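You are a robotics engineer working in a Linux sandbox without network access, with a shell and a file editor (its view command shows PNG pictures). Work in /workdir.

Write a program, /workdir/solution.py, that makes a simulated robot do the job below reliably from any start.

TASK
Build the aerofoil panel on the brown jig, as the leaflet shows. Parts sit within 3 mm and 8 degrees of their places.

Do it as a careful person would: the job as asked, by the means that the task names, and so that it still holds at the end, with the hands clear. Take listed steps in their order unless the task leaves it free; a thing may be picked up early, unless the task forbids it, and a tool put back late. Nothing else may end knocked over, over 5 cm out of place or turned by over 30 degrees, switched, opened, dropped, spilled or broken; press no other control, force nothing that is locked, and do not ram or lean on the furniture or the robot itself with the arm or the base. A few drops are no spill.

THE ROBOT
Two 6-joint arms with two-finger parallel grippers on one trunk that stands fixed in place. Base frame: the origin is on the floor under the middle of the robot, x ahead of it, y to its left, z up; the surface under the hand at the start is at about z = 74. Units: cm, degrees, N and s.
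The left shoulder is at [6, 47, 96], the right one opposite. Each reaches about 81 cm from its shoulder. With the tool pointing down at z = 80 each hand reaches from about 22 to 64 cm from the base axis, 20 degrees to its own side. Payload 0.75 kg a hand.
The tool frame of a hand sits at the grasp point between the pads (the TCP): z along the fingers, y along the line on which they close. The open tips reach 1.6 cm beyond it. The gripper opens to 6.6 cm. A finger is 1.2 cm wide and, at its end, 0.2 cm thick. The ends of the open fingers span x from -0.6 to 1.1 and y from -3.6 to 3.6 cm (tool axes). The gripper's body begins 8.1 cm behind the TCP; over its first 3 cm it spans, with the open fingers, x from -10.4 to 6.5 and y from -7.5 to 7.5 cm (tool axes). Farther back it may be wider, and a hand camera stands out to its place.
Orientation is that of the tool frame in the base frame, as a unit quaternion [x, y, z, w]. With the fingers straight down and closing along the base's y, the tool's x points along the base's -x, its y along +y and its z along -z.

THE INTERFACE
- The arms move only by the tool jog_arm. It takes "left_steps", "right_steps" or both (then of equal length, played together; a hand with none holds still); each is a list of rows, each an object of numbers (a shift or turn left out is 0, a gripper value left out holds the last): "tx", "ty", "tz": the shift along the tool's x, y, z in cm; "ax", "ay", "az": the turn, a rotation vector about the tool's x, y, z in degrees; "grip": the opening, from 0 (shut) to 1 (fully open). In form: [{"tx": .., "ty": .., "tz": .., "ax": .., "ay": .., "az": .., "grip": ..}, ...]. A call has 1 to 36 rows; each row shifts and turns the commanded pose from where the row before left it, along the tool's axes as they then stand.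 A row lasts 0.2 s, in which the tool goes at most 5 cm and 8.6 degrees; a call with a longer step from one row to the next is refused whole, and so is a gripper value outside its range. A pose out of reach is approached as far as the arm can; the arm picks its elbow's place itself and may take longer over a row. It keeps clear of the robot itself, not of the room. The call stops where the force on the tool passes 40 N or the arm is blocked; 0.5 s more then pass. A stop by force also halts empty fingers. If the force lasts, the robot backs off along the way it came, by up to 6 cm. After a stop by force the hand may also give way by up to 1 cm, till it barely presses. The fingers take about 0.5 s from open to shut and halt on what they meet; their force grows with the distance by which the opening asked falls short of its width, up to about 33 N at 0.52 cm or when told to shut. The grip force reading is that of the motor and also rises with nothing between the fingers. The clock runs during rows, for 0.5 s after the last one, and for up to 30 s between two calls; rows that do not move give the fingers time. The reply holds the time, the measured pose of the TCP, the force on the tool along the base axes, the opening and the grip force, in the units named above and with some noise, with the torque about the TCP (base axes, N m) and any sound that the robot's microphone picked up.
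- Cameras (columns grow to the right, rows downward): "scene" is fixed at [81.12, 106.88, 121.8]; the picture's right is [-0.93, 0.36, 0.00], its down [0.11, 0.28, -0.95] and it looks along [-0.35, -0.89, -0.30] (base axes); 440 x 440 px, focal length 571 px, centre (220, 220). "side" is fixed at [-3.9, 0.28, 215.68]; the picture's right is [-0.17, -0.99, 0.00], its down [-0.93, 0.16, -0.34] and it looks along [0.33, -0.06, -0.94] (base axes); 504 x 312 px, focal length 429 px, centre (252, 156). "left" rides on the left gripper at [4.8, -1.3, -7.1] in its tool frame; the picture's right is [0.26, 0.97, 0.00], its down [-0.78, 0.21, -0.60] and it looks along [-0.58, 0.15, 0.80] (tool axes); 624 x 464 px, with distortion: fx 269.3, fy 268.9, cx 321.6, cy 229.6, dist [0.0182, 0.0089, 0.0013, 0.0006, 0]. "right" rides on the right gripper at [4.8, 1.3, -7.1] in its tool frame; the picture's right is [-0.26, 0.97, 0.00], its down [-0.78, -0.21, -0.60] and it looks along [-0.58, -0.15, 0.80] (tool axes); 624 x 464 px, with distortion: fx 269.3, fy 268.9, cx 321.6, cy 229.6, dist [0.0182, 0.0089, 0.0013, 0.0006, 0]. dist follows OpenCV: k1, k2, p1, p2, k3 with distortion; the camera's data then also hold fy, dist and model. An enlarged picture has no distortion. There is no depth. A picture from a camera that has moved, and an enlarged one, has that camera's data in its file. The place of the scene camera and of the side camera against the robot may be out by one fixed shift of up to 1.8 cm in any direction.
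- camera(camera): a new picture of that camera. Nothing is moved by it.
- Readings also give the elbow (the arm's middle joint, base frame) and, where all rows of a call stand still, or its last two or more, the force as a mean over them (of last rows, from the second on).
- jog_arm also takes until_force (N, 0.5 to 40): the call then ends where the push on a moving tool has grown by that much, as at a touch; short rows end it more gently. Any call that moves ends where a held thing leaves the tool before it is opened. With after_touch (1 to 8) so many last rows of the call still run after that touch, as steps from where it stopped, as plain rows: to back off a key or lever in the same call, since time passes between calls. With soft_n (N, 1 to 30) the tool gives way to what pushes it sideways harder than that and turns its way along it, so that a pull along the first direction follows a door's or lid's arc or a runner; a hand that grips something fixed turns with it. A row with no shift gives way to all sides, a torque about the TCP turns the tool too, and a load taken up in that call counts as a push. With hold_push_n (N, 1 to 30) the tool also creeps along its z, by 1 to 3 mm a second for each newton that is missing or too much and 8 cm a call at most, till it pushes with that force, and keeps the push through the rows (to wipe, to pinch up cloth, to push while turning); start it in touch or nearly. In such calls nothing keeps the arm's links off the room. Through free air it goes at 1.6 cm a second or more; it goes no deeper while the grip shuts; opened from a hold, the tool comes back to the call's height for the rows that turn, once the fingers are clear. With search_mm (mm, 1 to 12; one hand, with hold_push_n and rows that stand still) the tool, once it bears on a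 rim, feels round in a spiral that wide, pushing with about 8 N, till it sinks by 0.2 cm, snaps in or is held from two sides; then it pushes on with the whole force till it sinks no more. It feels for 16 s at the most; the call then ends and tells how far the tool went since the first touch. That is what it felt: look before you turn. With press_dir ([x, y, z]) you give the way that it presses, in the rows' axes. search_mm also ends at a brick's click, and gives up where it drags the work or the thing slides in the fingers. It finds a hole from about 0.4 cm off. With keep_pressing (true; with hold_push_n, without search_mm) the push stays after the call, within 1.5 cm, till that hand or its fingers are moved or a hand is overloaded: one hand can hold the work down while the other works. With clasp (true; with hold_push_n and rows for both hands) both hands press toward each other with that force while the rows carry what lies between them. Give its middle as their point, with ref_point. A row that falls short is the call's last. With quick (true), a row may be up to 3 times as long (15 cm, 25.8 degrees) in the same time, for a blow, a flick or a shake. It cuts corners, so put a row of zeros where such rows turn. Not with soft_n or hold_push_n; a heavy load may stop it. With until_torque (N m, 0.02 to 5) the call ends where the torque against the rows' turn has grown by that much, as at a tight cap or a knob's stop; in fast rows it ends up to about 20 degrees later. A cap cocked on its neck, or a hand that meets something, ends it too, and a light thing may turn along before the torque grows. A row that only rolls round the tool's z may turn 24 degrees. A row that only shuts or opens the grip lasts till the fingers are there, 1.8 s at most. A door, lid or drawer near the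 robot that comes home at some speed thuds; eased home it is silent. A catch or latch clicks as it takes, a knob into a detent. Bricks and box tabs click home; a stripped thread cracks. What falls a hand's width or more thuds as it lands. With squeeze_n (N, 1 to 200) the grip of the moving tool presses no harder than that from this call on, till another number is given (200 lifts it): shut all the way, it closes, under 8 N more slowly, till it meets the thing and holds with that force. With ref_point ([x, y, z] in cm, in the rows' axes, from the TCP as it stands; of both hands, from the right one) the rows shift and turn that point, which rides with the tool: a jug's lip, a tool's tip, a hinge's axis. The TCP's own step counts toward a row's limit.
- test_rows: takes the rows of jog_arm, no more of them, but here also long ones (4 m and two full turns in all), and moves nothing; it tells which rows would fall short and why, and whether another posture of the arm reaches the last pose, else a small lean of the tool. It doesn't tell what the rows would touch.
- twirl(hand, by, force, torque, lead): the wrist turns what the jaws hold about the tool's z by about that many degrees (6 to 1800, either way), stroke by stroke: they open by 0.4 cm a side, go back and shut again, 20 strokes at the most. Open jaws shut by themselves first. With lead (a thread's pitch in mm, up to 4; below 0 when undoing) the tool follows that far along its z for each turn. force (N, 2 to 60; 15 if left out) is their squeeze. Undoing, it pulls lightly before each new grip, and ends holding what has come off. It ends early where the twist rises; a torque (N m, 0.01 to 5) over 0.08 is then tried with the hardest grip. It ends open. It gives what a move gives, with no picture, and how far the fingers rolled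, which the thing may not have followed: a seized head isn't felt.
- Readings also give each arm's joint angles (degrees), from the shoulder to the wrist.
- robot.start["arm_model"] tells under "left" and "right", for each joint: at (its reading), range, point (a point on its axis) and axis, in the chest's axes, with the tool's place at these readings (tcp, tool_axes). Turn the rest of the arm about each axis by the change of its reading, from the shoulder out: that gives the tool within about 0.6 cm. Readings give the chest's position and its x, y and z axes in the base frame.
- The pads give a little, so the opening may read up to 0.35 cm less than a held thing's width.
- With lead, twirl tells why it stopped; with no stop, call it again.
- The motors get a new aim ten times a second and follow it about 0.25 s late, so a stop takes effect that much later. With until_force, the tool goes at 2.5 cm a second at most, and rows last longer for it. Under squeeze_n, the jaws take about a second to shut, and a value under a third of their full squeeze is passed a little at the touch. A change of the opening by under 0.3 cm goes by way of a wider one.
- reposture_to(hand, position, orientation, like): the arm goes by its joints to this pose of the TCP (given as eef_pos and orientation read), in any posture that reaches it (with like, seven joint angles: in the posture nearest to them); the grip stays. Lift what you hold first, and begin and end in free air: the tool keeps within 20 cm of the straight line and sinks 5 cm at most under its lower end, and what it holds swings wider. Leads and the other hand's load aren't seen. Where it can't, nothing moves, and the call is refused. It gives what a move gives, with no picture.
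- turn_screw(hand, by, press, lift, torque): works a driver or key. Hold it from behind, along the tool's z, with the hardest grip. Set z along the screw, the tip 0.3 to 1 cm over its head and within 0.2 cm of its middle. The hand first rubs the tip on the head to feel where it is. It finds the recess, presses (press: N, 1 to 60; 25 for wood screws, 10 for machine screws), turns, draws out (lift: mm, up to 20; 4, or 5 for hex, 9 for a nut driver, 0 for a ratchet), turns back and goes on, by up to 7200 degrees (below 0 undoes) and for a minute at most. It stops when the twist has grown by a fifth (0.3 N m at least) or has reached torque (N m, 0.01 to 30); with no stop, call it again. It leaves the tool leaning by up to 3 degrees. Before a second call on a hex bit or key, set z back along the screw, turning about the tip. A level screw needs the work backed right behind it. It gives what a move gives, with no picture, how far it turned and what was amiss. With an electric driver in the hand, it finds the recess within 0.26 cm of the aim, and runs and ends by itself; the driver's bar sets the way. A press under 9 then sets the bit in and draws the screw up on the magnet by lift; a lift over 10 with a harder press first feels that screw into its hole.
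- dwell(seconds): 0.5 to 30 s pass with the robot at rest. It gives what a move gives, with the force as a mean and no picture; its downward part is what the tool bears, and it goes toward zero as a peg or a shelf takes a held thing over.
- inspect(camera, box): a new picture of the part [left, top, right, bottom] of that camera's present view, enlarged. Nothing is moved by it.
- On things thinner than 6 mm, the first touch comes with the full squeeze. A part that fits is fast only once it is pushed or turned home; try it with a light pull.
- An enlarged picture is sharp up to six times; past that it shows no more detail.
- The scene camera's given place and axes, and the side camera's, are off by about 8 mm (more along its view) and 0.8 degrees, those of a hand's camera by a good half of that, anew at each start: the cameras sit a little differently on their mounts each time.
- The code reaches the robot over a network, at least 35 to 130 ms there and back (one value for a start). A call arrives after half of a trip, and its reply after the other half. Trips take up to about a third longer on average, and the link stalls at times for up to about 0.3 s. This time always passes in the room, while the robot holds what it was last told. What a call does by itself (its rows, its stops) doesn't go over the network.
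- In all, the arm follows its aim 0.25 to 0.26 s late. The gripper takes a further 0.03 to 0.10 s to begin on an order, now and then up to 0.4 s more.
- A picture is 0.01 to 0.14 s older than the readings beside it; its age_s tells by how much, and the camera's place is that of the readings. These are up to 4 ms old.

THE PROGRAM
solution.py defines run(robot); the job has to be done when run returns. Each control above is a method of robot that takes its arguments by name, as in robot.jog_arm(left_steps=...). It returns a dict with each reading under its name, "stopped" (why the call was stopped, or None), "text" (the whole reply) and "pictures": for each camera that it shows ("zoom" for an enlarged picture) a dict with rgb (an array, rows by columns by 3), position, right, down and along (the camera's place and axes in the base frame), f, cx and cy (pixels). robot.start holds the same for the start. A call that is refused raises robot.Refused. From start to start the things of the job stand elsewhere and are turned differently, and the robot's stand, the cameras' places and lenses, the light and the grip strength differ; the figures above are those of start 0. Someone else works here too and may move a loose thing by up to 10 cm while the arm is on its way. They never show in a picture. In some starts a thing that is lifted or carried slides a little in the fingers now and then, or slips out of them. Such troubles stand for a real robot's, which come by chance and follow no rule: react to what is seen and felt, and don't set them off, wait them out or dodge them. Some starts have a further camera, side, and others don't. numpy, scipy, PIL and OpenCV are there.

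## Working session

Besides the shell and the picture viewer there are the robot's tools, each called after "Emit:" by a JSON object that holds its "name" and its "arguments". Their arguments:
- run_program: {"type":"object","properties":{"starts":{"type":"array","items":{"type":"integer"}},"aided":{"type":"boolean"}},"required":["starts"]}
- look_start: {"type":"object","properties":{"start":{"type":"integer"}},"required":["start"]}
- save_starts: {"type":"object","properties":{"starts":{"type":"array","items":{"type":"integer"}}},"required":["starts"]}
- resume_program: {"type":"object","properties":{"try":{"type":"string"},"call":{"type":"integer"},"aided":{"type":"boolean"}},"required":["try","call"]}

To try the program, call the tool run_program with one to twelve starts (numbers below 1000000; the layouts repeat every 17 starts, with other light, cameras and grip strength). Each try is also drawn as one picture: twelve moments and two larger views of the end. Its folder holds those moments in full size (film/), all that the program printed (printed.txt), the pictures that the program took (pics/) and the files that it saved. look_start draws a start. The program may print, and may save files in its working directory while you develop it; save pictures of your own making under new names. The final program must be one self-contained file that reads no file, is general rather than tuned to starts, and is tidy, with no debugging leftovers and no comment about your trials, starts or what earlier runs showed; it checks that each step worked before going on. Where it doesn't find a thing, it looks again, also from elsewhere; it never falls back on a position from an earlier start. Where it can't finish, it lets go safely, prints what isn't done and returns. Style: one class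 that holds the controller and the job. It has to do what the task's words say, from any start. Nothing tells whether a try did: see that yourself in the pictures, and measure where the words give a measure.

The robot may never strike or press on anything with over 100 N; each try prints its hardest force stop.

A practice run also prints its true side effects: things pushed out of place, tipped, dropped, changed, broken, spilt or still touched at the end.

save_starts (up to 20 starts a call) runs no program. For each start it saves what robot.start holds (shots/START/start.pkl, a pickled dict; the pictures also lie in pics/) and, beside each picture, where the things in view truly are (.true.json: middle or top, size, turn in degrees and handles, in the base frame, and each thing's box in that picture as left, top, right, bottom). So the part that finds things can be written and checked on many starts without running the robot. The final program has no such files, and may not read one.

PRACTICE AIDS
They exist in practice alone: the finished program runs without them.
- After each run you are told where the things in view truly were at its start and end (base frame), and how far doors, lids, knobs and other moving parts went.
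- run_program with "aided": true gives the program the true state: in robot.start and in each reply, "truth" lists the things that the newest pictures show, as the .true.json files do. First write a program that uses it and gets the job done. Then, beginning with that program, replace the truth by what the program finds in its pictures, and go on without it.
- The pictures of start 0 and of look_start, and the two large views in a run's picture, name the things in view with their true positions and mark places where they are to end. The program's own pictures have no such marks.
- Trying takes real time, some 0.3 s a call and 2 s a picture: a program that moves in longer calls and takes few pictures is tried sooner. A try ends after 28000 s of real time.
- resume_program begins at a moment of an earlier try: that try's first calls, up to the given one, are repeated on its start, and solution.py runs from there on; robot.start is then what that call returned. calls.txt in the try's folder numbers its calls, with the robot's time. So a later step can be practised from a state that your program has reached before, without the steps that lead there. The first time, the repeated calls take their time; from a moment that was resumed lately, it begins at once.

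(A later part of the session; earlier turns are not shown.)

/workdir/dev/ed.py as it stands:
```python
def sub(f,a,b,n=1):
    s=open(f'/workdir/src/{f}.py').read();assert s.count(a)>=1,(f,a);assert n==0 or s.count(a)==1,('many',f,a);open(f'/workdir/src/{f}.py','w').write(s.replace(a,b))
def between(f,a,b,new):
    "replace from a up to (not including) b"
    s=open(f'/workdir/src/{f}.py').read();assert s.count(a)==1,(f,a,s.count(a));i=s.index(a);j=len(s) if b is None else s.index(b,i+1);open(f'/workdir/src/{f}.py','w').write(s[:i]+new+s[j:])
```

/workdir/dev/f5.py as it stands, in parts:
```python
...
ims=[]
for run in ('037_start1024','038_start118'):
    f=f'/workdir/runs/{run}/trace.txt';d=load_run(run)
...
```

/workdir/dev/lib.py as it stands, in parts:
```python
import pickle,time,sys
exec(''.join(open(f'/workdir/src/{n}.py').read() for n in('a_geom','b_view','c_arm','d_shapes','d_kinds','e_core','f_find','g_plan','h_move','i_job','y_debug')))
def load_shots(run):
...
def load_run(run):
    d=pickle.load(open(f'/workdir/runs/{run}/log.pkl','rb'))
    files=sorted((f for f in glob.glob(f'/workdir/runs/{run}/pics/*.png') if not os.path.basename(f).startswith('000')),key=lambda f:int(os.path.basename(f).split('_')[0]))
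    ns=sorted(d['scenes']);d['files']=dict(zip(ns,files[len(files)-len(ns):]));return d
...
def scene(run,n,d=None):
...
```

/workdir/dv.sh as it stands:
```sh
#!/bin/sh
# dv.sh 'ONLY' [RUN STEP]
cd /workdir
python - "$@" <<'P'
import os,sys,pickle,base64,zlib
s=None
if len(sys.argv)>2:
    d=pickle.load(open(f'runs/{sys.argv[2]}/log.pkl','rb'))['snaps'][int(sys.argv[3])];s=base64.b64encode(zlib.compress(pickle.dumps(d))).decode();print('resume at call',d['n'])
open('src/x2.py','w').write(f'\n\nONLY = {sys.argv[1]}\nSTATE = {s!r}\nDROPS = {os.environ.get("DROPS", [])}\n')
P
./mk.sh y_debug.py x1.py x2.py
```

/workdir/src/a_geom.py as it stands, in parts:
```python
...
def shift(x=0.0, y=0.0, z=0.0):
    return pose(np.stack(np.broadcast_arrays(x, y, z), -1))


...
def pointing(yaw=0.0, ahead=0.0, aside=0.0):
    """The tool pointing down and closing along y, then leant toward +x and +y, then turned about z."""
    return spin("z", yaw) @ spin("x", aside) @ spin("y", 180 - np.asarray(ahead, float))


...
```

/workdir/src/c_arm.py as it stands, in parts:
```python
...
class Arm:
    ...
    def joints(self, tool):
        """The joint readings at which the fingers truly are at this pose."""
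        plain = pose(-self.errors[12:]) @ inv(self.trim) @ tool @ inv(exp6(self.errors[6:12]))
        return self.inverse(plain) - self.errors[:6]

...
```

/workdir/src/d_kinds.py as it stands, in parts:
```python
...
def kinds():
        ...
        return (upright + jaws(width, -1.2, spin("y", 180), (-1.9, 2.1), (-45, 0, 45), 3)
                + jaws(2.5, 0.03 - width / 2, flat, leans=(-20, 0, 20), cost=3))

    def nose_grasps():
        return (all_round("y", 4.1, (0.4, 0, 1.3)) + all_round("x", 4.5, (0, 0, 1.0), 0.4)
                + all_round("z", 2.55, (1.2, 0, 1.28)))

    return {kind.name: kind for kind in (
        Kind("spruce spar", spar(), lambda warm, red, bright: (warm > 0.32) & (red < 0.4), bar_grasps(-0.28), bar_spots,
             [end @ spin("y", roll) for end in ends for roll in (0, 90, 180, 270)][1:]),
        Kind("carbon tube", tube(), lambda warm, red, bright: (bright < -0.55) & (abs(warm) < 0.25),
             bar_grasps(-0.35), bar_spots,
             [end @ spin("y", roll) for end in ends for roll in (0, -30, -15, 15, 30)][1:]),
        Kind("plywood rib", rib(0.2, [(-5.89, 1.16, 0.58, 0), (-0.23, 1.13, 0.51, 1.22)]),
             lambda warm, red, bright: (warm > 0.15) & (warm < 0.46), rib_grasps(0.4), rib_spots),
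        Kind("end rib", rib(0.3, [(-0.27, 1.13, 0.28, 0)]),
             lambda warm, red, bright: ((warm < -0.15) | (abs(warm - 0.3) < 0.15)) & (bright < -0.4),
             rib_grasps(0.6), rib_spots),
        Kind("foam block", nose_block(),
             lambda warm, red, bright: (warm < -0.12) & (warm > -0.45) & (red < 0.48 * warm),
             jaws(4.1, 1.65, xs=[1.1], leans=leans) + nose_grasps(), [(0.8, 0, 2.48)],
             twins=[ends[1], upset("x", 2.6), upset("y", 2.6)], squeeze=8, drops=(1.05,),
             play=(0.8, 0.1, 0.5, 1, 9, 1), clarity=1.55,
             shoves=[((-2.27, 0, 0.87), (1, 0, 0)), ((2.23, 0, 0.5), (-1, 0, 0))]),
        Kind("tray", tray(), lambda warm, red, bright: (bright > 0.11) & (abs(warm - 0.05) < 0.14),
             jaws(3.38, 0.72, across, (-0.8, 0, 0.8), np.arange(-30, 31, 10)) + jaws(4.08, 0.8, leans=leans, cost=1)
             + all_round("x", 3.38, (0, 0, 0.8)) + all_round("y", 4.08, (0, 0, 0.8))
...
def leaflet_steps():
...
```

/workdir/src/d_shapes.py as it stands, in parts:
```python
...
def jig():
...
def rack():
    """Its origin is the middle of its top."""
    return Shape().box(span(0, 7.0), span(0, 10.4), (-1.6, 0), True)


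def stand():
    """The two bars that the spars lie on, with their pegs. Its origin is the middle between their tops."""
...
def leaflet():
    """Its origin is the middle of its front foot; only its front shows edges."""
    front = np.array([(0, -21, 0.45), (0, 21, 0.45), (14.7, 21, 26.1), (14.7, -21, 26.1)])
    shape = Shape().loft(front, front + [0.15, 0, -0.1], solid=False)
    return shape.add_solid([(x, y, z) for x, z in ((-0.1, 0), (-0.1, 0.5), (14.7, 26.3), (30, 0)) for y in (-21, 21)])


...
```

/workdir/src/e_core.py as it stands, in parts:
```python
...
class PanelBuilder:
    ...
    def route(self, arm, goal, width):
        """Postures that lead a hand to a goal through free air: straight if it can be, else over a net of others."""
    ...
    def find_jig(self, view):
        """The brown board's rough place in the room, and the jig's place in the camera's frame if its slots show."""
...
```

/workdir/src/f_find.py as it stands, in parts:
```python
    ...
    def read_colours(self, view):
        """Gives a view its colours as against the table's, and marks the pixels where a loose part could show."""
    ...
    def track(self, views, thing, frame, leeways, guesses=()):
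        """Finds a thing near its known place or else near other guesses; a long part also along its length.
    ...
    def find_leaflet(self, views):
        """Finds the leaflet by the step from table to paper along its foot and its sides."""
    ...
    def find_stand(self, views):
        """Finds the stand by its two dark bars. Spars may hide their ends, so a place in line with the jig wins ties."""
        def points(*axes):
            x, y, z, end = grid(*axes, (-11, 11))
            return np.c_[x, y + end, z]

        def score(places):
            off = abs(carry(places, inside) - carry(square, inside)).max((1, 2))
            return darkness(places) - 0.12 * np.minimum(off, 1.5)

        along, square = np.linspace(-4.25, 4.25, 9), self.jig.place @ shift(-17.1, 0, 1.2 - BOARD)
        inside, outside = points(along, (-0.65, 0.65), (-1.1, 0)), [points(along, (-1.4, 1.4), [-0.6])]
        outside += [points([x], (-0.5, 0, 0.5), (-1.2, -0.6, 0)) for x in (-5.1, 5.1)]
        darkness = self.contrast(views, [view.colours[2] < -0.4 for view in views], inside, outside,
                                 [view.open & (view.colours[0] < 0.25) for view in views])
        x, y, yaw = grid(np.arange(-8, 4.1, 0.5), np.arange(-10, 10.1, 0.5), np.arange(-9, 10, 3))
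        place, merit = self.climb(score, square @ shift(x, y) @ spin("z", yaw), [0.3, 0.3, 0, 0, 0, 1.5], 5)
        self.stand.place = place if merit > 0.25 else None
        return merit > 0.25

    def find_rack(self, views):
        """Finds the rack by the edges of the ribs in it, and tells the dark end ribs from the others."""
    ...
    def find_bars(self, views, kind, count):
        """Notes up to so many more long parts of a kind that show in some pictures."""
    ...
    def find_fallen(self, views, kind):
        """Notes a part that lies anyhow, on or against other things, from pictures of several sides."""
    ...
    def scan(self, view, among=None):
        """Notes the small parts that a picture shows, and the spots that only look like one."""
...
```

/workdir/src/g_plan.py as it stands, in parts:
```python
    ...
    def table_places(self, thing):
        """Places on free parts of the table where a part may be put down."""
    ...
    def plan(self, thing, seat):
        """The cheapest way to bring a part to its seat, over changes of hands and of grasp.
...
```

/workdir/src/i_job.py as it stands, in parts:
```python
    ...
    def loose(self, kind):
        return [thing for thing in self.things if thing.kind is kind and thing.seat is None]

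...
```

```bash
cd /workdir/dev; python - <<'E'
from ed import *
sub('f_find','Spars may hide their ends, so a place in line with the jig wins ties.','Spars may hide their ends; a place in line with the jig wins ties.')
E
cat > eq.py <<'E'
import sys,re
D=sys.argv[1]
exec(open('lib.py').read().replace("/workdir/src/{n}.py",D+"/{n}.py"))
def h(*xs): return [round(float(np.nansum(np.where(np.isfinite(x),x,7)*np.cos(np.arange(np.size(x))).reshape(np.shape(x)))),3) for x in map(lambda x:np.array(x,float),xs)]
for k in kinds().values(): print(k.name,h(k.shape.triangles,k.shape.edges,k.shape.cloud,k.rests,[g[0] for g in k.grasps],[g[2] for g in k.grasps]))
print(h(jig().edges,stand().edges,*[s.place for s in leaflet_steps()][-6:]))
run='038_start118';d=load_run(run);n0=57;ns=[k for k in sorted(d['scenes']) if k<=n0][-10:]
vs=[]
for k in ns: B,v=scene(run,k,d);vs.append(v)
B.things=B.things[:8];B.random=np.random.default_rng(1)
for v in vs: B.read_colours(v)
print(h(*vs[3].colours,vs[3].open))
print(B.find_rack(vs[1:3]),h(B.rack.place));print(B.find_stand([vs[3],vs[-1]]),h(B.stand.place));B.find_leaflet([vs[0],vs[4]]);print(h(B.leaflet.place))
for v in vs[4:]: B.scan(v)
for n in ('spruce spar','carbon tube'): B.find_bars([vs[3],vs[-1]],B.kinds[n],2)
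print(len(B.things),h(*[t.place for t in B.things[8:]]))
t=B.loose(B.kinds['spruce spar'])[0];print(B.track([vs[3],vs[-1]],t,t.place,[[.2,.2,.2,1,1,1],[.5,.5,.5,2,2,2]]),h(t.place))
B.find_jig(vs[0])
for s in (B.steps[0],B.steps[1],B.steps[14],B.steps[19]):
    t=B.loose(B.kinds[s.name])[0];print(s.name,B.plan(t,s)[0],h(B.table_places(t)))
a=B.left;print(h(a.joints(a.home),B.route(a,a.joints(shift(50,20,82)@pointing(30,10)),6.6)))
run='041_start114';d=load_run(run);vs=[]
for n in (702,704,706): B,v=scene(run,n,d);B.read_colours(v);vs.append(v)
B.random=np.random.default_rng(1);B.find_fallen(vs,B.kinds['foam block']);print(len(B.things),h(B.things[-1].place))
E
python eq.py /workdir/tmp/src_pre > /tmp/a.txt & python eq.py /workdir/src > /tmp/b.txt; wait; diff /tmp/a.txt /tmp/b.txt; cut -c1-150 /tmp/b.txt | tail -12
```

```text
[2.466, 3.534, -7.43, 2.541]
True [-31.736]
True [-41.891]
[-77.62]
28 [-38.703, -36.713, -34.722, -32.732, -30.741, -28.751, -26.76, -24.77, -94.196, -87.068, -90.821, -96.586, -75.75, -101.957, -76.147, -70.971, -63.
1.9220887691296191 [-36.187]
spruce spar 8.844704469778902 [0.0]
end rib 17.80611319065987 [0.0]
foam block 3.0 [-60.125]
pitot block 2.0 [-42.342]
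[-130.909, -207.646]
28 [-50.833]
```

```bash
cd /workdir; DROPS='[range(0,2),range(2,15),range(15,20)]' ./dv.sh None
```

```text
(no output)
```

Emit:
{"name": "run_program", "arguments": {"starts": [209,121,122,123,124,125,126,127,128,129,130,131]}}

```text
start 209: the program ran to its end; ended at 1442 s after 967 calls; force stops 0; side effects: none; picture: runs/043_start209/film.png
truly, at the start (base frame, cm): plywood rib middle [48.0, 34.1, 76.3], turned -90.0 degrees; plywood rib middle [48.0, 31.5, 76.3], turned -90.0 degrees; end rib middle [48.0, 28.9, 76.3], turned -90.0 degrees; plywood rib middle [48.0, 26.3, 76.3], turned -90.0 degrees; plywood rib middle [48.0, 23.7, 76.3], turned -90.0 degrees; plywood rib middle [48.0, 21.1, 76.3], turned -90.0 degrees; end rib middle [48.0, 18.5, 76.3], turned -90.0 degrees; plywood rib middle [48.0, 15.9, 76.3], turned -90.0 degrees; spruce spar middle [28.4, -8.0, 75.6], turned -94.0 degrees; spruce spar middle [37.6, -7.8, 74.4], turned -89.0 degrees; carbon tube middle [32.2, -8.0, 75.6], turned -90.0 degrees; foam nose block middle [45.7, -55.2, 75.3], turned 90.0 degrees; foam nose block middle [68.0, -40.4, 75.3], turned -135.0 degrees; foam nose block middle [61.7, -52.9, 75.3], turned 105.0 degrees; foam nose block middle [57.1, -41.9, 75.3], turned 7.0 degrees; foam nose block middle [34.3, -57.7, 75.3], turned -83.0 degrees
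truly, at the end (base frame, cm): plywood rib middle [49.5, -10.3, 76.5], turned -90.0 degrees; plywood rib middle [49.5, 3.4, 76.5], turned -90.0 degrees; end rib middle [49.5, 8.2, 76.5], turned -90.0 degrees; plywood rib middle [49.5, -1.1, 76.5], turned -90.0 degrees; plywood rib middle [49.5, -5.7, 76.5], turned -90.0 degrees; plywood rib middle [49.5, -14.9, 76.5], turned -90.0 degrees; end rib middle [49.5, -24.2, 76.5], turned -90.0 degrees; plywood rib middle [49.5, -19.5, 76.5], turned -90.0 degrees; spruce spar middle [46.0, -8.0, 76.2], turned 90.0 degrees; spruce spar middle [46.1, -8.1, 78.0], turned -90.0 degrees; carbon tube middle [52.2, -8.0, 77.1], turned 90.0 degrees; foam nose block middle [43.2, -3.4, 77.1], turned -90.0 degrees; foam nose block middle [43.3, 1.1, 77.1], turned -90.0 degrees; foam nose block middle [43.2, -12.7, 77.1], turned -90.0 degrees; foam nose block middle [43.3, -21.7, 77.1], turned -90.0 degrees; foam nose block middle [43.4, 5.7, 77.1], turned -90.0 degrees
jig [49.2 -7.8]  s:59 P L 1:149! D3@298 E 3:65! D16@770 16:44! L L P L P L L cpu 167 The panel is built.

start 121: the program ran to its end; ended at 1581 s after 1021 calls; force stops 0; side effects: none; picture: runs/043_start121/film.png
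truly, at the start (base frame, cm): plywood rib middle [58.0, 34.1, 76.3], turned -90.0 degrees; plywood rib middle [58.0, 31.5, 76.3], turned -90.0 degrees; end rib middle [58.0, 28.9, 76.3], turned -90.0 degrees; plywood rib middle [58.0, 26.3, 76.3], turned -90.0 degrees; plywood rib middle [58.0, 23.7, 76.3], turned -90.0 degrees; plywood rib middle [58.0, 21.1, 76.3], turned -90.0 degrees; end rib middle [58.0, 18.5, 76.3], turned -90.0 degrees; plywood rib middle [58.0, 15.9, 76.3], turned -90.0 degrees; spruce spar middle [39.1, -8.0, 75.6], turned -90.0 degrees; spruce spar middle [47.1, -8.5, 74.4], turned -91.0 degrees; carbon tube middle [42.2, -8.0, 75.6], turned -90.0 degrees; foam nose block middle [40.7, -38.4, 75.3], turned 92.0 degrees; foam nose block middle [64.8, -36.8, 75.3], turned 75.0 degrees; foam nose block middle [46.2, -45.0, 75.3], turned -103.0 degrees; foam nose block middle [68.5, -46.1, 75.3], turned -94.0 degrees; foam nose block middle [54.4, -42.7, 75.3], turned 21.0 degrees
truly, at the end (base frame, cm): plywood rib middle [59.5, -19.5, 76.5], turned -90.0 degrees; plywood rib middle [59.5, -14.9, 76.5], turned -90.0 degrees; end rib middle [59.5, -24.2, 76.5], turned -90.0 degrees; plywood rib middle [59.5, -10.3, 76.5], turned -90.0 degrees; plywood rib middle [59.5, -5.7, 76.5], turned -90.0 degrees; plywood rib middle [59.5, -1.1, 76.5], turned -90.0 degrees; end rib middle [59.5, 8.2, 76.5], turned -90.0 degrees; plywood rib middle [59.5, 3.5, 76.5], turned -90.0 degrees; spruce spar middle [56.0, -8.1, 76.2], turned -90.0 degrees; spruce spar middle [56.1, -8.0, 78.0], turned -90.0 degrees; carbon tube middle [62.3, -8.1, 77.1], turned -90.0 degrees; foam nose block middle [53.3, -12.6, 77.1], turned -90.0 degrees; foam nose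 block middle [53.3, 1.3, 77.1], turned -90.0 degrees; foam nose block middle [53.2, 5.8, 77.1], turned -90.0 degrees; foam nose block middle [53.3, -3.3, 77.1], turned -90.0 degrees; foam nose block middle [53.3, -21.8, 77.1], turned -90.0 degrees
jig [58.8 -7.5]  s:57 P L D1@126 E 1:76! D5@339 E 5:67! P L PS L 13:69 PS L 14:68 D17@853 17:60! 18:65 cpu 173 The panel is built.

start 122: the program ran to its end; ended at 1369 s after 876 calls; force stops 0; side effects: none; picture: runs/043_start122/film.png
truly, at the start (base frame, cm): plywood rib middle [53.0, 34.1, 76.3], turned -90.0 degrees; plywood rib middle [53.0, 31.5, 76.3], turned -90.0 degrees; end rib middle [53.0, 28.9, 76.3], turned -90.0 degrees; plywood rib middle [53.0, 26.3, 76.3], turned -90.0 degrees; plywood rib middle [53.0, 23.7, 76.3], turned -90.0 degrees; plywood rib middle [53.0, 21.1, 76.3], turned -90.0 degrees; end rib middle [53.0, 18.5, 76.3], turned -90.0 degrees; plywood rib middle [53.0, 15.9, 76.3], turned -90.0 degrees; spruce spar middle [34.1, -8.0, 75.6], turned -90.0 degrees; spruce spar middle [40.1, -8.0, 75.6], turned -90.0 degrees; carbon tube middle [37.2, -8.0, 75.6], turned -90.0 degrees; foam nose block middle [37.8, -54.3, 75.3], turned -110.0 degrees; foam nose block middle [65.3, -48.1, 75.3], turned 8.0 degrees; foam nose block middle [71.2, -41.3, 75.3], turned 74.0 degrees; foam nose block middle [38.9, -32.4, 75.3], turned -36.0 degrees; foam nose block middle [50.8, -31.0, 75.3], turned 15.0 degrees
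truly, at the end (base frame, cm): plywood rib middle [54.5, -14.9, 76.5], turned -90.0 degrees; plywood rib middle [54.5, -10.3, 76.5], turned -90.0 degrees; end rib middle [54.5, 8.2, 76.5], turned -90.0 degrees; plywood rib middle [54.5, -5.7, 76.5], turned -90.0 degrees; plywood rib middle [54.5, 3.5, 76.5], turned -90.0 degrees; plywood rib middle [54.5, -1.1, 76.5], turned -90.0 degrees; end rib middle [54.5, -24.2, 76.5], turned -90.0 degrees; plywood rib middle [54.5, -19.5, 76.5], turned -90.0 degrees; spruce spar middle [51.1, -7.9, 78.0], turned -90.0 degrees; spruce spar middle [51.0, -8.0, 76.2], turned -90.0 degrees; carbon tube middle [57.2, -7.9, 77.1], turned 90.0 degrees; foam nose block middle [48.3, -3.3, 77.1], turned -90.0 degrees; foam nose block middle [48.3, 5.8, 77.1], turned -90.0 degrees; foam nose block middle [48.3, 1.3, 77.1], turned -90.0 degrees; foam nose block middle [48.2, -12.7, 77.1], turned -90.0 degrees; foam nose block middle [48.1, -21.8, 77.1], turned -90.0 degrees
jig [54.5 -7.9]  s:59 D0@66 0:46! D11@488 E 11:52! P L L L L cpu 159 The panel is built.

start 123: the program ran to its end; ended at 1476 s after 952 calls; force stops 0; side effects: none; picture: runs/043_start123/film.png
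truly, at the start (base frame, cm): plywood rib middle [48.0, 29.1, 76.3], turned -90.0 degrees; plywood rib middle [48.0, 26.5, 76.3], turned -90.0 degrees; end rib middle [48.0, 23.9, 76.3], turned -90.0 degrees; plywood rib middle [48.0, 21.3, 76.3], turned -90.0 degrees; plywood rib middle [48.0, 18.7, 76.3], turned -90.0 degrees; plywood rib middle [48.0, 16.1, 76.3], turned -90.0 degrees; end rib middle [48.0, 13.5, 76.3], turned -90.0 degrees; plywood rib middle [48.0, 10.9, 76.3], turned -90.0 degrees; spruce spar middle [26.6, -12.8, 74.4], turned -90.0 degrees; spruce spar middle [35.1, -13.0, 75.6], turned -90.0 degrees; carbon tube middle [32.2, -13.0, 75.6], turned -90.0 degrees; foam nose block middle [38.3, -37.6, 75.3], turned -64.0 degrees; foam nose block middle [47.6, -39.5, 75.3], turned -142.0 degrees; foam nose block middle [53.9, -49.3, 75.3], turned -145.0 degrees; foam nose block middle [61.5, -35.7, 75.3], turned 69.0 degrees; foam nose block middle [67.4, -49.1, 75.3], turned -56.0 degrees
truly, at the end (base frame, cm): plywood rib middle [49.5, -10.7, 76.5], turned -90.0 degrees; plywood rib middle [49.5, -15.3, 76.5], turned -90.0 degrees; end rib middle [49.5, 3.2, 76.5], turned -90.0 degrees; plywood rib middle [49.5, -1.5, 76.5], turned -90.0 degrees; plywood rib middle [49.5, -19.9, 76.5], turned -90.0 degrees; plywood rib middle [49.5, -6.1, 76.5], turned -90.0 degrees; end rib middle [49.5, -29.2, 76.5], turned -90.0 degrees; plywood rib middle [49.5, -24.5, 76.5], turned -90.0 degrees; spruce spar middle [46.1, -12.9, 78.0], turned 90.0 degrees; spruce spar middle [46.0, -13.0, 76.2], turned -90.0 degrees; carbon tube middle [52.2, -13.1, 77.1], turned -90.0 degrees; foam nose block middle [43.2, 0.8, 77.1], turned -90.0 degrees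; foam nose block middle [43.1, -22.1, 77.1], turned -90.0 degrees; foam nose block middle [43.2, -26.8, 77.1], turned -90.0 degrees; foam nose block middle [43.1, -8.3, 77.1], turned -90.0 degrees; foam nose block middle [43.2, -3.8, 77.1], turned -90.0 degrees
jig [49.5 -12.9]  s:57 P L PS L P L D16@701 16:36! P L 17:108 L PS L cpu 168 The panel is built.

start 124: the program ran to its end; ended at 1427 s after 905 calls; force stops 0; side effects: none; picture: runs/043_start124/film.png
truly, at the start (base frame, cm): plywood rib middle [48.0, 34.1, 76.3], turned -90.0 degrees; plywood rib middle [48.0, 31.5, 76.3], turned -90.0 degrees; end rib middle [48.0, 28.9, 76.3], turned -90.0 degrees; plywood rib middle [48.0, 26.3, 76.3], turned -90.0 degrees; plywood rib middle [48.0, 23.7, 76.3], turned -90.0 degrees; plywood rib middle [48.0, 21.1, 76.3], turned -90.0 degrees; end rib middle [48.0, 18.5, 76.3], turned -90.0 degrees; plywood rib middle [48.0, 15.9, 76.3], turned -90.0 degrees; spruce spar middle [28.4, -8.0, 75.6], turned -94.0 degrees; spruce spar middle [37.6, -7.8, 74.4], turned -89.0 degrees; carbon tube middle [32.2, -8.0, 75.6], turned -90.0 degrees; foam nose block middle [45.7, -55.2, 75.3], turned 90.0 degrees; foam nose block middle [68.0, -40.4, 75.3], turned -135.0 degrees; foam nose block middle [61.7, -52.9, 75.3], turned 105.0 degrees; foam nose block middle [57.1, -41.9, 75.3], turned 7.0 degrees; foam nose block middle [34.3, -57.7, 75.3], turned -83.0 degrees
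truly, at the end (base frame, cm): plywood rib middle [49.5, -14.9, 76.5], turned -90.0 degrees; plywood rib middle [49.5, -10.3, 76.5], turned -90.0 degrees; end rib middle [49.5, 8.2, 76.5], turned -90.0 degrees; plywood rib middle [49.5, 3.5, 76.5], turned -90.0 degrees; plywood rib middle [49.5, -1.1, 76.5], turned -90.0 degrees; plywood rib middle [49.5, -5.7, 76.5], turned -90.0 degrees; end rib middle [49.5, -24.2, 76.5], turned -90.0 degrees; plywood rib middle [49.5, -19.5, 76.5], turned -90.0 degrees; spruce spar middle [46.0, -8.0, 76.2], turned -90.0 degrees; spruce spar middle [46.1, -7.9, 78.0], turned 90.0 degrees; carbon tube middle [52.2, -8.0, 77.1], turned 90.0 degrees; foam nose block middle [43.2, -3.3, 77.1], turned -90.0 degrees; foam nose block middle [43.2, 1.3, 77.1], turned -90.0 degrees; foam nose block middle [43.2, -17.2, 77.1], turned -90.0 degrees; foam nose block middle [43.2, -12.6, 77.1], turned -90.0 degrees; foam nose block middle [43.2, 5.8, 77.1], turned -90.0 degrees
jig [49.3 -7.9]  s:57 D0@65 P L 0:70! 9:41!! D10@489 E 10:55! P L D15@700 P L 15:58! cpu 163 The panel is built.

start 125: the program ran to its end; ended at 2940 s after 1482 calls; force stops 0; side effects: none; picture: runs/043_start125/film.png
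truly, at the start (base frame, cm): plywood rib middle [48.0, 34.1, 76.3], turned -90.0 degrees; plywood rib middle [48.0, 31.5, 76.3], turned -90.0 degrees; end rib middle [48.0, 28.9, 76.3], turned -90.0 degrees; plywood rib middle [48.0, 26.3, 76.3], turned -90.0 degrees; plywood rib middle [48.0, 23.7, 76.3], turned -90.0 degrees; plywood rib middle [48.0, 21.1, 76.3], turned -90.0 degrees; end rib middle [48.0, 18.5, 76.3], turned -90.0 degrees; plywood rib middle [48.0, 15.9, 76.3], turned -90.0 degrees; spruce spar middle [29.1, -8.0, 75.6], turned -90.0 degrees; spruce spar middle [37.9, -8.6, 74.4], turned -91.0 degrees; carbon tube middle [32.2, -8.0, 75.6], turned -90.0 degrees; foam nose block middle [33.8, -30.3, 75.3], turned 108.0 degrees; foam nose block middle [48.2, -34.0, 75.3], turned 1.0 degrees; foam nose block middle [40.7, -33.4, 75.3], turned 91.0 degrees; foam nose block middle [41.9, -40.3, 75.3], turned 7.0 degrees; foam nose block middle [58.6, -39.2, 75.3], turned 179.0 degrees
truly, at the end (base frame, cm): plywood rib middle [49.5, -14.9, 76.5], turned -90.0 degrees; plywood rib middle [49.5, -10.3, 76.5], turned -90.0 degrees; end rib middle [49.5, 8.2, 76.5], turned -90.0 degrees; plywood rib middle [49.5, 3.5, 76.5], turned -90.0 degrees; plywood rib middle [49.5, -1.1, 76.5], turned -90.0 degrees; plywood rib middle [49.5, -5.7, 76.5], turned -90.0 degrees; end rib middle [49.5, -24.2, 76.5], turned -90.0 degrees; plywood rib middle [49.5, -19.5, 76.5], turned -90.0 degrees; spruce spar middle [46.0, -8.1, 76.2], turned -90.0 degrees; spruce spar middle [46.0, -7.9, 78.0], turned 90.0 degrees; carbon tube middle [47.9, -7.2, 78.7], turned 118.0 degrees; foam nose block middle [43.1, 1.1, 77.1], turned -90.0 degrees; foam nose block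 middle [43.2, -21.8, 77.1], turned -90.0 degrees; foam nose block middle [43.1, -17.2, 77.1], turned -90.0 degrees; foam nose block middle [43.2, 5.7, 77.1], turned -90.0 degrees; foam nose block middle [42.9, -12.7, 77.1], turned -90.0 degrees
jig [49.3 -8.0]  s:57 D0@65 P L 0:71! 12:45!! P L D18@765 E E E E E E E E E E E E E E E E E E E E E E E E E E E E E E E E E E E E E E E E E E E E E E E E E E E E E E E E E E E E E E E 18:725!!!!!!!!!!!!! cpu 479 Not done: carbon tube (part 19), pitot block (part 20)

start 126: the program ran to its end; ended at 1427 s after 887 calls; force stops 0; side effects: none; picture: runs/043_start126/film.png
truly, at the start (base frame, cm): plywood rib middle [53.0, 29.1, 76.3], turned -90.0 degrees; plywood rib middle [53.0, 26.5, 76.3], turned -90.0 degrees; end rib middle [53.0, 23.9, 76.3], turned -90.0 degrees; plywood rib middle [53.0, 21.3, 76.3], turned -90.0 degrees; plywood rib middle [53.0, 18.7, 76.3], turned -90.0 degrees; plywood rib middle [53.0, 16.1, 76.3], turned -90.0 degrees; end rib middle [53.0, 13.5, 76.3], turned -90.0 degrees; plywood rib middle [53.0, 10.9, 76.3], turned -90.0 degrees; spruce spar middle [34.1, -13.0, 75.6], turned -90.0 degrees; spruce spar middle [40.1, -13.0, 75.6], turned -90.0 degrees; carbon tube middle [37.2, -13.0, 75.6], turned -90.0 degrees; foam nose block middle [32.7, -40.3, 75.3], turned -73.0 degrees; foam nose block middle [43.1, -40.3, 75.3], turned -13.0 degrees; foam nose block middle [56.3, -39.5, 75.3], turned 68.0 degrees; foam nose block middle [45.5, -51.7, 75.3], turned 119.0 degrees; foam nose block middle [42.5, -61.4, 75.3], turned -57.0 degrees
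truly, at the end (base frame, cm): plywood rib middle [54.5, -15.3, 76.5], turned -90.0 degrees; plywood rib middle [54.5, -10.7, 76.5], turned -90.0 degrees; end rib middle [54.5, 3.2, 76.5], turned -90.0 degrees; plywood rib middle [54.5, -1.5, 76.5], turned -90.0 degrees; plywood rib middle [54.5, -19.9, 76.5], turned -90.0 degrees; plywood rib middle [54.5, -6.1, 76.5], turned -90.0 degrees; end rib middle [54.5, -29.2, 76.5], turned -90.0 degrees; plywood rib middle [54.5, -24.5, 76.5], turned -90.0 degrees; spruce spar middle [51.0, -13.0, 76.2], turned -90.0 degrees; spruce spar middle [51.1, -12.9, 78.0], turned -90.0 degrees; carbon tube middle [57.2, -12.9, 77.1], turned 90.0 degrees; foam nose block middle [48.2, -3.7, 77.1], turned -90.0 degrees; foam nose block middle [48.2, -17.6, 77.1], turned -90.0 degrees; foam nose block middle [48.2, -26.8, 77.1], turned -90.0 degrees; foam nose block middle [48.1, -22.2, 77.1], turned -90.0 degrees; foam nose block middle [48.2, 0.8, 77.1], turned -90.0 degrees
jig [53.7 -13.2]  s:58 D0@65 0:44! D3@197 E 3:68! PS L 14:50! D17@735 17:55! L PS L cpu 158 The panel is built.

start 127: the program ran to its end; ended at 2126 s after 1353 calls; force stops 0; side effects: none; picture: runs/043_start127/film.png
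truly, at the start (base frame, cm): plywood rib middle [53.0, 29.1, 76.3], turned -90.0 degrees; plywood rib middle [53.0, 26.5, 76.3], turned -90.0 degrees; end rib middle [53.0, 23.9, 76.3], turned -90.0 degrees; plywood rib middle [53.0, 21.3, 76.3], turned -90.0 degrees; plywood rib middle [53.0, 18.7, 76.3], turned -90.0 degrees; plywood rib middle [53.0, 16.1, 76.3], turned -90.0 degrees; end rib middle [53.0, 13.5, 76.3], turned -90.0 degrees; plywood rib middle [53.0, 10.9, 76.3], turned -90.0 degrees; spruce spar middle [34.1, -13.0, 75.6], turned -90.0 degrees; spruce spar middle [40.1, -13.0, 75.6], turned -90.0 degrees; carbon tube middle [37.2, -13.0, 75.6], turned -90.0 degrees; foam nose block middle [34.1, -57.5, 75.3], turned 168.0 degrees; foam nose block middle [38.8, -36.0, 75.3], turned -19.0 degrees; foam nose block middle [74.7, -43.2, 75.3], turned 81.0 degrees; foam nose block middle [60.0, -49.7, 75.3], turned 81.0 degrees; foam nose block middle [70.9, -50.5, 75.3], turned -143.0 degrees
truly, at the end (base frame, cm): plywood rib middle [54.5, -15.3, 76.5], turned -90.0 degrees; plywood rib middle [54.5, -10.7, 76.5], turned -90.0 degrees; end rib middle [54.5, 3.2, 76.5], turned -90.0 degrees; plywood rib middle [54.5, -6.1, 76.5], turned -90.0 degrees; plywood rib middle [54.5, -1.5, 76.5], turned -90.0 degrees; plywood rib middle [54.5, -19.9, 76.5], turned -90.0 degrees; end rib middle [54.5, -29.2, 76.5], turned -90.0 degrees; plywood rib middle [54.5, -24.5, 76.5], turned -90.0 degrees; spruce spar middle [21.6, 2.4, 5.0], turned 118.0 degrees; spruce spar middle [51.0, -13.0, 76.2], turned -90.0 degrees; carbon tube middle [37.0, -13.0, 75.6], turned -90.0 degrees; foam nose block middle [48.2, -26.9, 77.1], turned -90.0 degrees;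 foam nose block middle [48.3, -17.7, 77.1], turned -90.0 degrees; foam nose block middle [48.2, 0.9, 77.1], turned -90.0 degrees; foam nose block middle [48.3, -22.3, 77.1], turned -90.0 degrees; foam nose block middle [48.3, -3.7, 77.1], turned -90.0 degrees
jig [54.6 -12.3]  s:57 D0@67 0:135! D3@287 E 3:59! P L 10:39!! D15@787 15:45! 17:497!!!!!!!!!!!!! cpu 187 Not done: spruce spar (part 18), carbon tube (part 19), pitot block (p

start 128: the program ran to its end; ended at 1423 s after 910 calls; force stops 0; side effects: none; picture: runs/043_start128/film.png
truly, at the start (base frame, cm): plywood rib middle [48.0, 29.1, 76.3], turned -90.0 degrees; plywood rib middle [48.0, 26.5, 76.3], turned -90.0 degrees; end rib middle [48.0, 23.9, 76.3], turned -90.0 degrees; plywood rib middle [48.0, 21.3, 76.3], turned -90.0 degrees; plywood rib middle [48.0, 18.7, 76.3], turned -90.0 degrees; plywood rib middle [48.0, 16.1, 76.3], turned -90.0 degrees; end rib middle [48.0, 13.5, 76.3], turned -90.0 degrees; plywood rib middle [48.0, 10.9, 76.3], turned -90.0 degrees; spruce spar middle [29.1, -13.0, 75.6], turned -90.0 degrees; spruce spar middle [35.1, -13.0, 75.6], turned -90.0 degrees; carbon tube middle [32.2, -13.0, 75.6], turned -90.0 degrees; foam nose block middle [36.4, -49.6, 75.3], turned -125.0 degrees; foam nose block middle [60.8, -58.5, 75.3], turned -176.0 degrees; foam nose block middle [38.0, -56.5, 75.3], turned 81.0 degrees; foam nose block middle [48.7, -46.0, 75.3], turned -155.0 degrees; foam nose block middle [48.1, -54.4, 75.3], turned 103.0 degrees
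truly, at the end (base frame, cm): plywood rib middle [49.5, -15.3, 76.5], turned -90.0 degrees; plywood rib middle [49.5, -10.7, 76.5], turned -90.0 degrees; end rib middle [49.5, 3.2, 76.5], turned -90.0 degrees; plywood rib middle [49.5, -1.5, 76.5], turned -90.0 degrees; plywood rib middle [49.5, -6.1, 76.5], turned -90.0 degrees; plywood rib middle [49.5, -19.9, 76.5], turned -90.0 degrees; end rib middle [49.5, -29.2, 76.5], turned -90.0 degrees; plywood rib middle [49.5, -24.5, 76.5], turned -90.0 degrees; spruce spar middle [46.0, -13.0, 76.2], turned -90.0 degrees; spruce spar middle [46.0, -12.9, 78.0], turned -90.0 degrees; carbon tube middle [52.2, -12.8, 77.1], turned -90.0 degrees; foam nose block middle [43.3, -3.8, 77.1], turned -90.0 degrees; foam nose block middle [43.2, -22.2, 77.1], turned -90.0 degrees; foam nose block middle [43.3, 0.8, 77.1], turned -90.0 degrees; foam nose block middle [43.3, -8.3, 77.1], turned -90.0 degrees; foam nose block middle [43.3, -17.6, 77.1], turned -90.0 degrees
jig [49.3 -12.6]  s:57 D0@66 0:47! P L P L D12@570 P L 12:64! P L D17@777 17:54! cpu 161 The panel is built.

start 129: the program ran to its end; ended at 1372 s after 860 calls; force stops 0; side effects: none; picture: runs/043_start129/film.png
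truly, at the start (base frame, cm): plywood rib middle [48.0, 34.1, 76.3], turned -90.0 degrees; plywood rib middle [48.0, 31.5, 76.3], turned -90.0 degrees; end rib middle [48.0, 28.9, 76.3], turned -90.0 degrees; plywood rib middle [48.0, 26.3, 76.3], turned -90.0 degrees; plywood rib middle [48.0, 23.7, 76.3], turned -90.0 degrees; plywood rib middle [48.0, 21.1, 76.3], turned -90.0 degrees; end rib middle [48.0, 18.5, 76.3], turned -90.0 degrees; plywood rib middle [48.0, 15.9, 76.3], turned -90.0 degrees; spruce spar middle [28.0, -8.1, 75.2], turned -96.0 degrees; spruce spar middle [35.1, -8.0, 75.6], turned -90.0 degrees; carbon tube middle [32.2, -8.0, 75.6], turned -90.0 degrees; foam nose block middle [38.3, -58.1, 75.3], turned -9.0 degrees; foam nose block middle [61.8, -47.4, 75.3], turned 93.0 degrees; foam nose block middle [46.4, -48.7, 75.3], turned -149.0 degrees; foam nose block middle [37.6, -38.2, 75.3], turned 34.0 degrees; foam nose block middle [48.2, -32.7, 75.3], turned 7.0 degrees
truly, at the end (base frame, cm): plywood rib middle [49.5, -19.5, 76.5], turned -90.0 degrees; plywood rib middle [49.5, -14.9, 76.5], turned -90.0 degrees; end rib middle [49.5, 8.2, 76.5], turned -90.0 degrees; plywood rib middle [49.5, -10.3, 76.5], turned -90.0 degrees; plywood rib middle [49.5, 3.5, 76.5], turned -90.0 degrees; plywood rib middle [49.5, -1.1, 76.5], turned -90.0 degrees; end rib middle [49.5, -24.2, 76.5], turned -90.0 degrees; plywood rib middle [49.5, -5.7, 76.5], turned -90.0 degrees; spruce spar middle [46.0, -8.0, 76.2], turned 90.0 degrees; spruce spar middle [46.1, -7.9, 78.0], turned 90.0 degrees; carbon tube middle [52.2, -7.9, 77.1], turned 90.0 degrees; foam nose block middle [43.3, 1.2, 77.1], turned -90.0 degrees; foam nose block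 middle [43.2, -3.3, 77.1], turned -90.0 degrees; foam nose block middle [43.1, -12.7, 77.1], turned -90.0 degrees; foam nose block middle [43.2, -17.3, 77.1], turned -90.0 degrees; foam nose block middle [43.1, -21.8, 77.1], turned -90.0 degrees
jig [48.8 -8.0]  s:57 P L 0:61 D1@125 E 1:64! D10@478 10:41! L cpu 165 The panel is built.

start 130: the program ran to its end; ended at 1350 s after 910 calls; force stops 0; side effects: none; picture: runs/043_start130/film.png
truly, at the start (base frame, cm): plywood rib middle [48.0, 34.1, 76.3], turned -90.0 degrees; plywood rib middle [48.0, 31.5, 76.3], turned -90.0 degrees; end rib middle [48.0, 28.9, 76.3], turned -90.0 degrees; plywood rib middle [48.0, 26.3, 76.3], turned -90.0 degrees; plywood rib middle [48.0, 23.7, 76.3], turned -90.0 degrees; plywood rib middle [48.0, 21.1, 76.3], turned -90.0 degrees; end rib middle [48.0, 18.5, 76.3], turned -90.0 degrees; plywood rib middle [48.0, 15.9, 76.3], turned -90.0 degrees; spruce spar middle [25.5, -11.4, 74.4], turned -90.0 degrees; spruce spar middle [35.1, -8.0, 75.6], turned -90.0 degrees; carbon tube middle [32.2, -8.0, 75.6], turned -90.0 degrees; foam nose block middle [38.6, -53.1, 75.3], turned 3.0 degrees; foam nose block middle [69.1, -39.3, 75.3], turned 17.0 degrees; foam nose block middle [50.4, -52.1, 75.3], turned -120.0 degrees; foam nose block middle [44.1, -33.8, 75.3], turned 31.0 degrees; foam nose block middle [52.7, -35.0, 75.3], turned -104.0 degrees
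truly, at the end (base frame, cm): plywood rib middle [49.5, -19.5, 76.5], turned -90.0 degrees; plywood rib middle [49.5, -14.9, 76.5], turned -90.0 degrees; end rib middle [49.5, 8.2, 76.5], turned -90.0 degrees; plywood rib middle [49.5, -10.3, 76.5], turned -90.0 degrees; plywood rib middle [49.5, 3.5, 76.5], turned -90.0 degrees; plywood rib middle [49.5, -1.1, 76.5], turned -90.0 degrees; end rib middle [49.5, -24.2, 76.5], turned -90.0 degrees; plywood rib middle [49.5, -5.7, 76.5], turned -90.0 degrees; spruce spar middle [46.1, -7.9, 78.0], turned -90.0 degrees; spruce spar middle [46.0, -8.0, 76.2], turned -90.0 degrees; carbon tube middle [52.2, -8.0, 77.1], turned 90.0 degrees; foam nose block middle [43.1, 1.3, 77.1], turned -90.0 degrees; foam nose block middle [43.1, 5.9, 77.1], turned -90.0 degrees; foam nose block middle [43.1, -17.1, 77.1], turned -90.0 degrees; foam nose block middle [43.1, -12.6, 77.1], turned -90.0 degrees; foam nose block middle [43.1, -21.7, 77.1], turned -90.0 degrees
jig [49.4 -7.4]  s:57 P L D3@211 E 3:80! P L G 17:80!!!! L cpu 167 The panel is built.

start 131: the program ran to its end; ended at 1344 s after 899 calls; force stops 0; side effects: none; picture: runs/043_start131/film.png
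truly, at the start (base frame, cm): plywood rib middle [48.0, 34.1, 76.3], turned -90.0 degrees; plywood rib middle [48.0, 31.5, 76.3], turned -90.0 degrees; end rib middle [48.0, 28.9, 76.3], turned -90.0 degrees; plywood rib middle [48.0, 26.3, 76.3], turned -90.0 degrees; plywood rib middle [48.0, 23.7, 76.3], turned -90.0 degrees; plywood rib middle [48.0, 21.1, 76.3], turned -90.0 degrees; end rib middle [48.0, 18.5, 76.3], turned -90.0 degrees; plywood rib middle [48.0, 15.9, 76.3], turned -90.0 degrees; spruce spar middle [29.1, -8.0, 75.6], turned -90.0 degrees; spruce spar middle [36.6, -4.5, 75.2], turned -96.0 degrees; carbon tube middle [32.2, -8.0, 75.6], turned -90.0 degrees; foam nose block middle [48.4, -37.5, 75.3], turned 100.0 degrees; foam nose block middle [54.5, -47.7, 75.3], turned -70.0 degrees; foam nose block middle [43.0, -49.9, 75.3], turned -137.0 degrees; foam nose block middle [28.3, -41.5, 75.3], turned -1.0 degrees; foam nose block middle [59.1, -35.6, 75.3], turned 87.0 degrees
truly, at the end (base frame, cm): plywood rib middle [49.5, -19.5, 76.5], turned -90.0 degrees; plywood rib middle [49.5, -14.9, 76.5], turned -90.0 degrees; end rib middle [49.5, 8.2, 76.5], turned -90.0 degrees; plywood rib middle [49.5, -10.3, 76.5], turned -90.0 degrees; plywood rib middle [49.5, 3.5, 76.5], turned -90.0 degrees; plywood rib middle [49.5, -1.1, 76.5], turned -90.0 degrees; end rib middle [49.5, -24.2, 76.5], turned -90.0 degrees; plywood rib middle [49.5, -5.7, 76.5], turned -90.0 degrees; spruce spar middle [46.0, -8.0, 76.2], turned 90.0 degrees; spruce spar middle [46.1, -7.9, 78.0], turned -90.0 degrees; carbon tube middle [52.2, -8.0, 77.1], turned 90.0 degrees; foam nose block middle [43.3, -12.7, 77.1], turned -90.0 degrees; foam nose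 block middle [43.3, -17.3, 77.1], turned -90.0 degrees; foam nose block middle [43.3, -3.3, 77.1], turned -90.0 degrees; foam nose block middle [43.2, -21.8, 77.1], turned -90.0 degrees; foam nose block middle [43.1, 5.9, 77.1], turned -90.0 degrees
jig [49.3 -7.7]  s:59 D1@117 E E 1:82! D13@598 E 13:70!! P L D15@710 15:44! L cpu 160 The panel is built.
```

```bash
cd /workdir; grep -v "steady\|grip" runs/043_start127/trace.txt | sed -n '/note spruce/,/=== 1 /p' | grep -v "note foam\|note tray\|note servo\|note pitot" | head -50 | cut -c1-150; echo ...; grep -v "steady" runs/043_start127/trace.txt | sed -n '/=== 17/,$p' | head -40 | cut -c1-170
```

```text
  57  note spruce spar 1.83 [-20.21 -.03 -.23][-.4 -.0 .0] True
  57  note spruce spar 1.79 [-14.04 -.06 -.14][.0 -26.3 .1] True
  57  note carbon tube 1.71 [-17.12 -.06 -.22][.1 .0 .1] True
  57  === 0 spruce spar 0.0
  57  PICK right tip[.0 4.6 -.3] z[.0 .0 -1.0] cam[-.0 1.0 .0]
  59   track r ok [1.00 .98] [-.09 .02 -.08][.1 3.0 -.0] @ [-20.30 -.01 -.31][-.2 2.9 -.0]
  59   again 1.83 [-.09 .02 -.08 .15 2.99 -.02]
  67   track r ok [.99 .89] [-.00 -.00 .06][-.8 -.6 -.0] @ [-20.14 -.00 4.73][-.3 2.0 .1]
  67  INSERT right 
  67   DROP row 4 of 33
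  68  RECOVER Failed('the spruce spar is no longer in the fingers')
  68  SEARCH spruce spar 2
 111  PICK right tip[-.0 -4.6 -.3] z[.0 .0 -1.0] cam[-.0 -1.0 -.0]
 114   track r ok [.99 .88] [-.05 .02 -.16][.3 .5 -.2] @ [-14.02 -.04 -.30][.3 -25.8 -.0]
 114   again 1.79 [-.05 .02 -.16 .28 .48 -.16]
 123   track r ok [.94 .82] [-.00 -.02 -.12][-.3 .3 -.0] @ [-13.85 .03 5.16][.4 -26.0 -.1]
 123  INSERT right 
 127   track l ok [.78 .50] [3.01 -.01 -.30][.5 .2 -.5] @ [-3.15 -3.26 5.03][.1 -.6 .2]
 127  HAND_OVER right tip[.0 13.8 -.0] z[-.0 -.5 -.9] cam[-.0 -.9 .5]
 130   track r ok [.95 .84] [-.00 -.01 .04][.2 .9 -.3] @ [-16.72 2.35 17.22][-16.4 -.7 -3.4]
 132   track l ok [.75 .76] [-2.57 .05 -1.56][-.1 -.2 -.1] @ [-16.55 5.25 16.58][-16.1 -.6 -3.4]
 132  INSERT right 
 136   track l ok [.78 .51] [3.60 -.03 -.07][.3 -.8 -.4] @ [-3.14 -4.05 4.85][.3 -.1 -.0]
 136  HAND_OVER right tip[.0 13.8 -.0] z[-.0 -.5 -.9] cam[-.0 -.9 .5]
 139   track r ok [.88 .80] [-.00 -.01 .03][.1 .8 -.2] @ [-9.13 14.40 18.64][15.7 -34.0 -16.7]
 141   track l ok [.94 .80] [-3.08 -.10 -1.86][-1.0 -.1 -.6] @ [-8.40 17.67 19.96][16.1 -32.9 -16.4]
 141  INSERT right 
 145   track l ok [.80 .57] [-1.45 .03 -.02][.3 -.7 -.2] @ [-3.03 1.16 5.04][.8 -.3 -.1]
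 145  HAND_OVER right tip[.0 13.8 -.0] z[-.0 -.5 -.9] cam[-.0 -.9 .5]
 148   track r ok [.89 .77] [.00 .00 .07][.2 .3 -.1] @ [-13.30 6.40 25.57][-6.3 -25.9 -36.9]
 150   track l ok [.88 .67] [.11 -.09 .16][-.8 .0 -.5] @ [-13.35 6.15 25.54][-6.1 -24.9 -36.9]
 158   track l ok [.79 .71] [1.06 .02 .62][.2 1.6 .1] @ [-14.28 5.36 25.66][-7.8 -25.1 -37.1]
 158  INSERT left 
 162   track r ok [.75 .72] [.04 .02 -.04][.1 -1.3 .3] @ [-3.38 .03 4.71][1.2 .0 -.2]
 165   track r ok [.71 .69] [.06 .01 -.05][-.0 -1.2 .2] @ [-3.19 -.07 2.75][-.2 .1 -.1]
 169   cal l True 0.89 275 [-.03 -.05 -.12 .04 -.04 .06]
 169   track r ok [.72 .75] [-.00 .02 .01][.0 -1.3 .3] @ [-3.13 .04 1.60][.0 .2 .3]
 184   lower [-.12 -.05 1.28 s-0.1] [-.10 .00 .81 s-0.1] [-.01 .02 .39 s-0.1] [.06 -.11 .31 s0.2] [.05 -.10 .13 s0.4] [.05 -.11 .15 s0.6]
 186   track r ok [.84 .79] [.07 .01 -.06][-.1 -1.2 .2] @ [-3.27 -.04 .43][-.1 .2 -.0]
 186   misfit [.04 .06]
 192   misfit [.02 .06]
 192   track r ok [.98 .88] [.01 -.03 .02][-.0 1.6 .0] @ [-3.27 -.03 .42][-.0 1.6 .0]
 192   misfit [.03 .03]
 192  === 1 end rib -16.2
...
 855  === 17 spruce spar 0.0
 855  SEARCH spruce spar 1
 893  RECOVER Failed('no spruce spar was found')
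 893  SEARCH spruce spar 1
 931  RECOVER Failed('no spruce spar was found')
 931  SEARCH spruce spar 1
 969  RECOVER Failed('no spruce spar was found')
 969  SEARCH spruce spar 1
1008  RECOVER Failed('no spruce spar was found')
1008  SEARCH spruce spar 1
1046  RECOVER Failed('no spruce spar was found')
1046  SEARCH spruce spar 1
1083  RECOVER Failed('no spruce spar was found')
1083  SEARCH spruce spar 1
1120  RECOVER Failed('no spruce spar was found')
1120  SEARCH spruce spar 1
1160  RECOVER Failed('no spruce spar was found')
1160  SEARCH spruce spar 1
1198  RECOVER Failed('no spruce spar was found')
1198  SEARCH spruce spar 1
1236  RECOVER Failed('no spruce spar was found')
1236  SEARCH spruce spar 1
1275  RECOVER Failed('no spruce spar was found')
1275  SEARCH spruce spar 1
1312  RECOVER Failed('no spruce spar was found')
1312  SEARCH spruce spar 1
1352  RECOVER Failed('no spruce spar was found')
```

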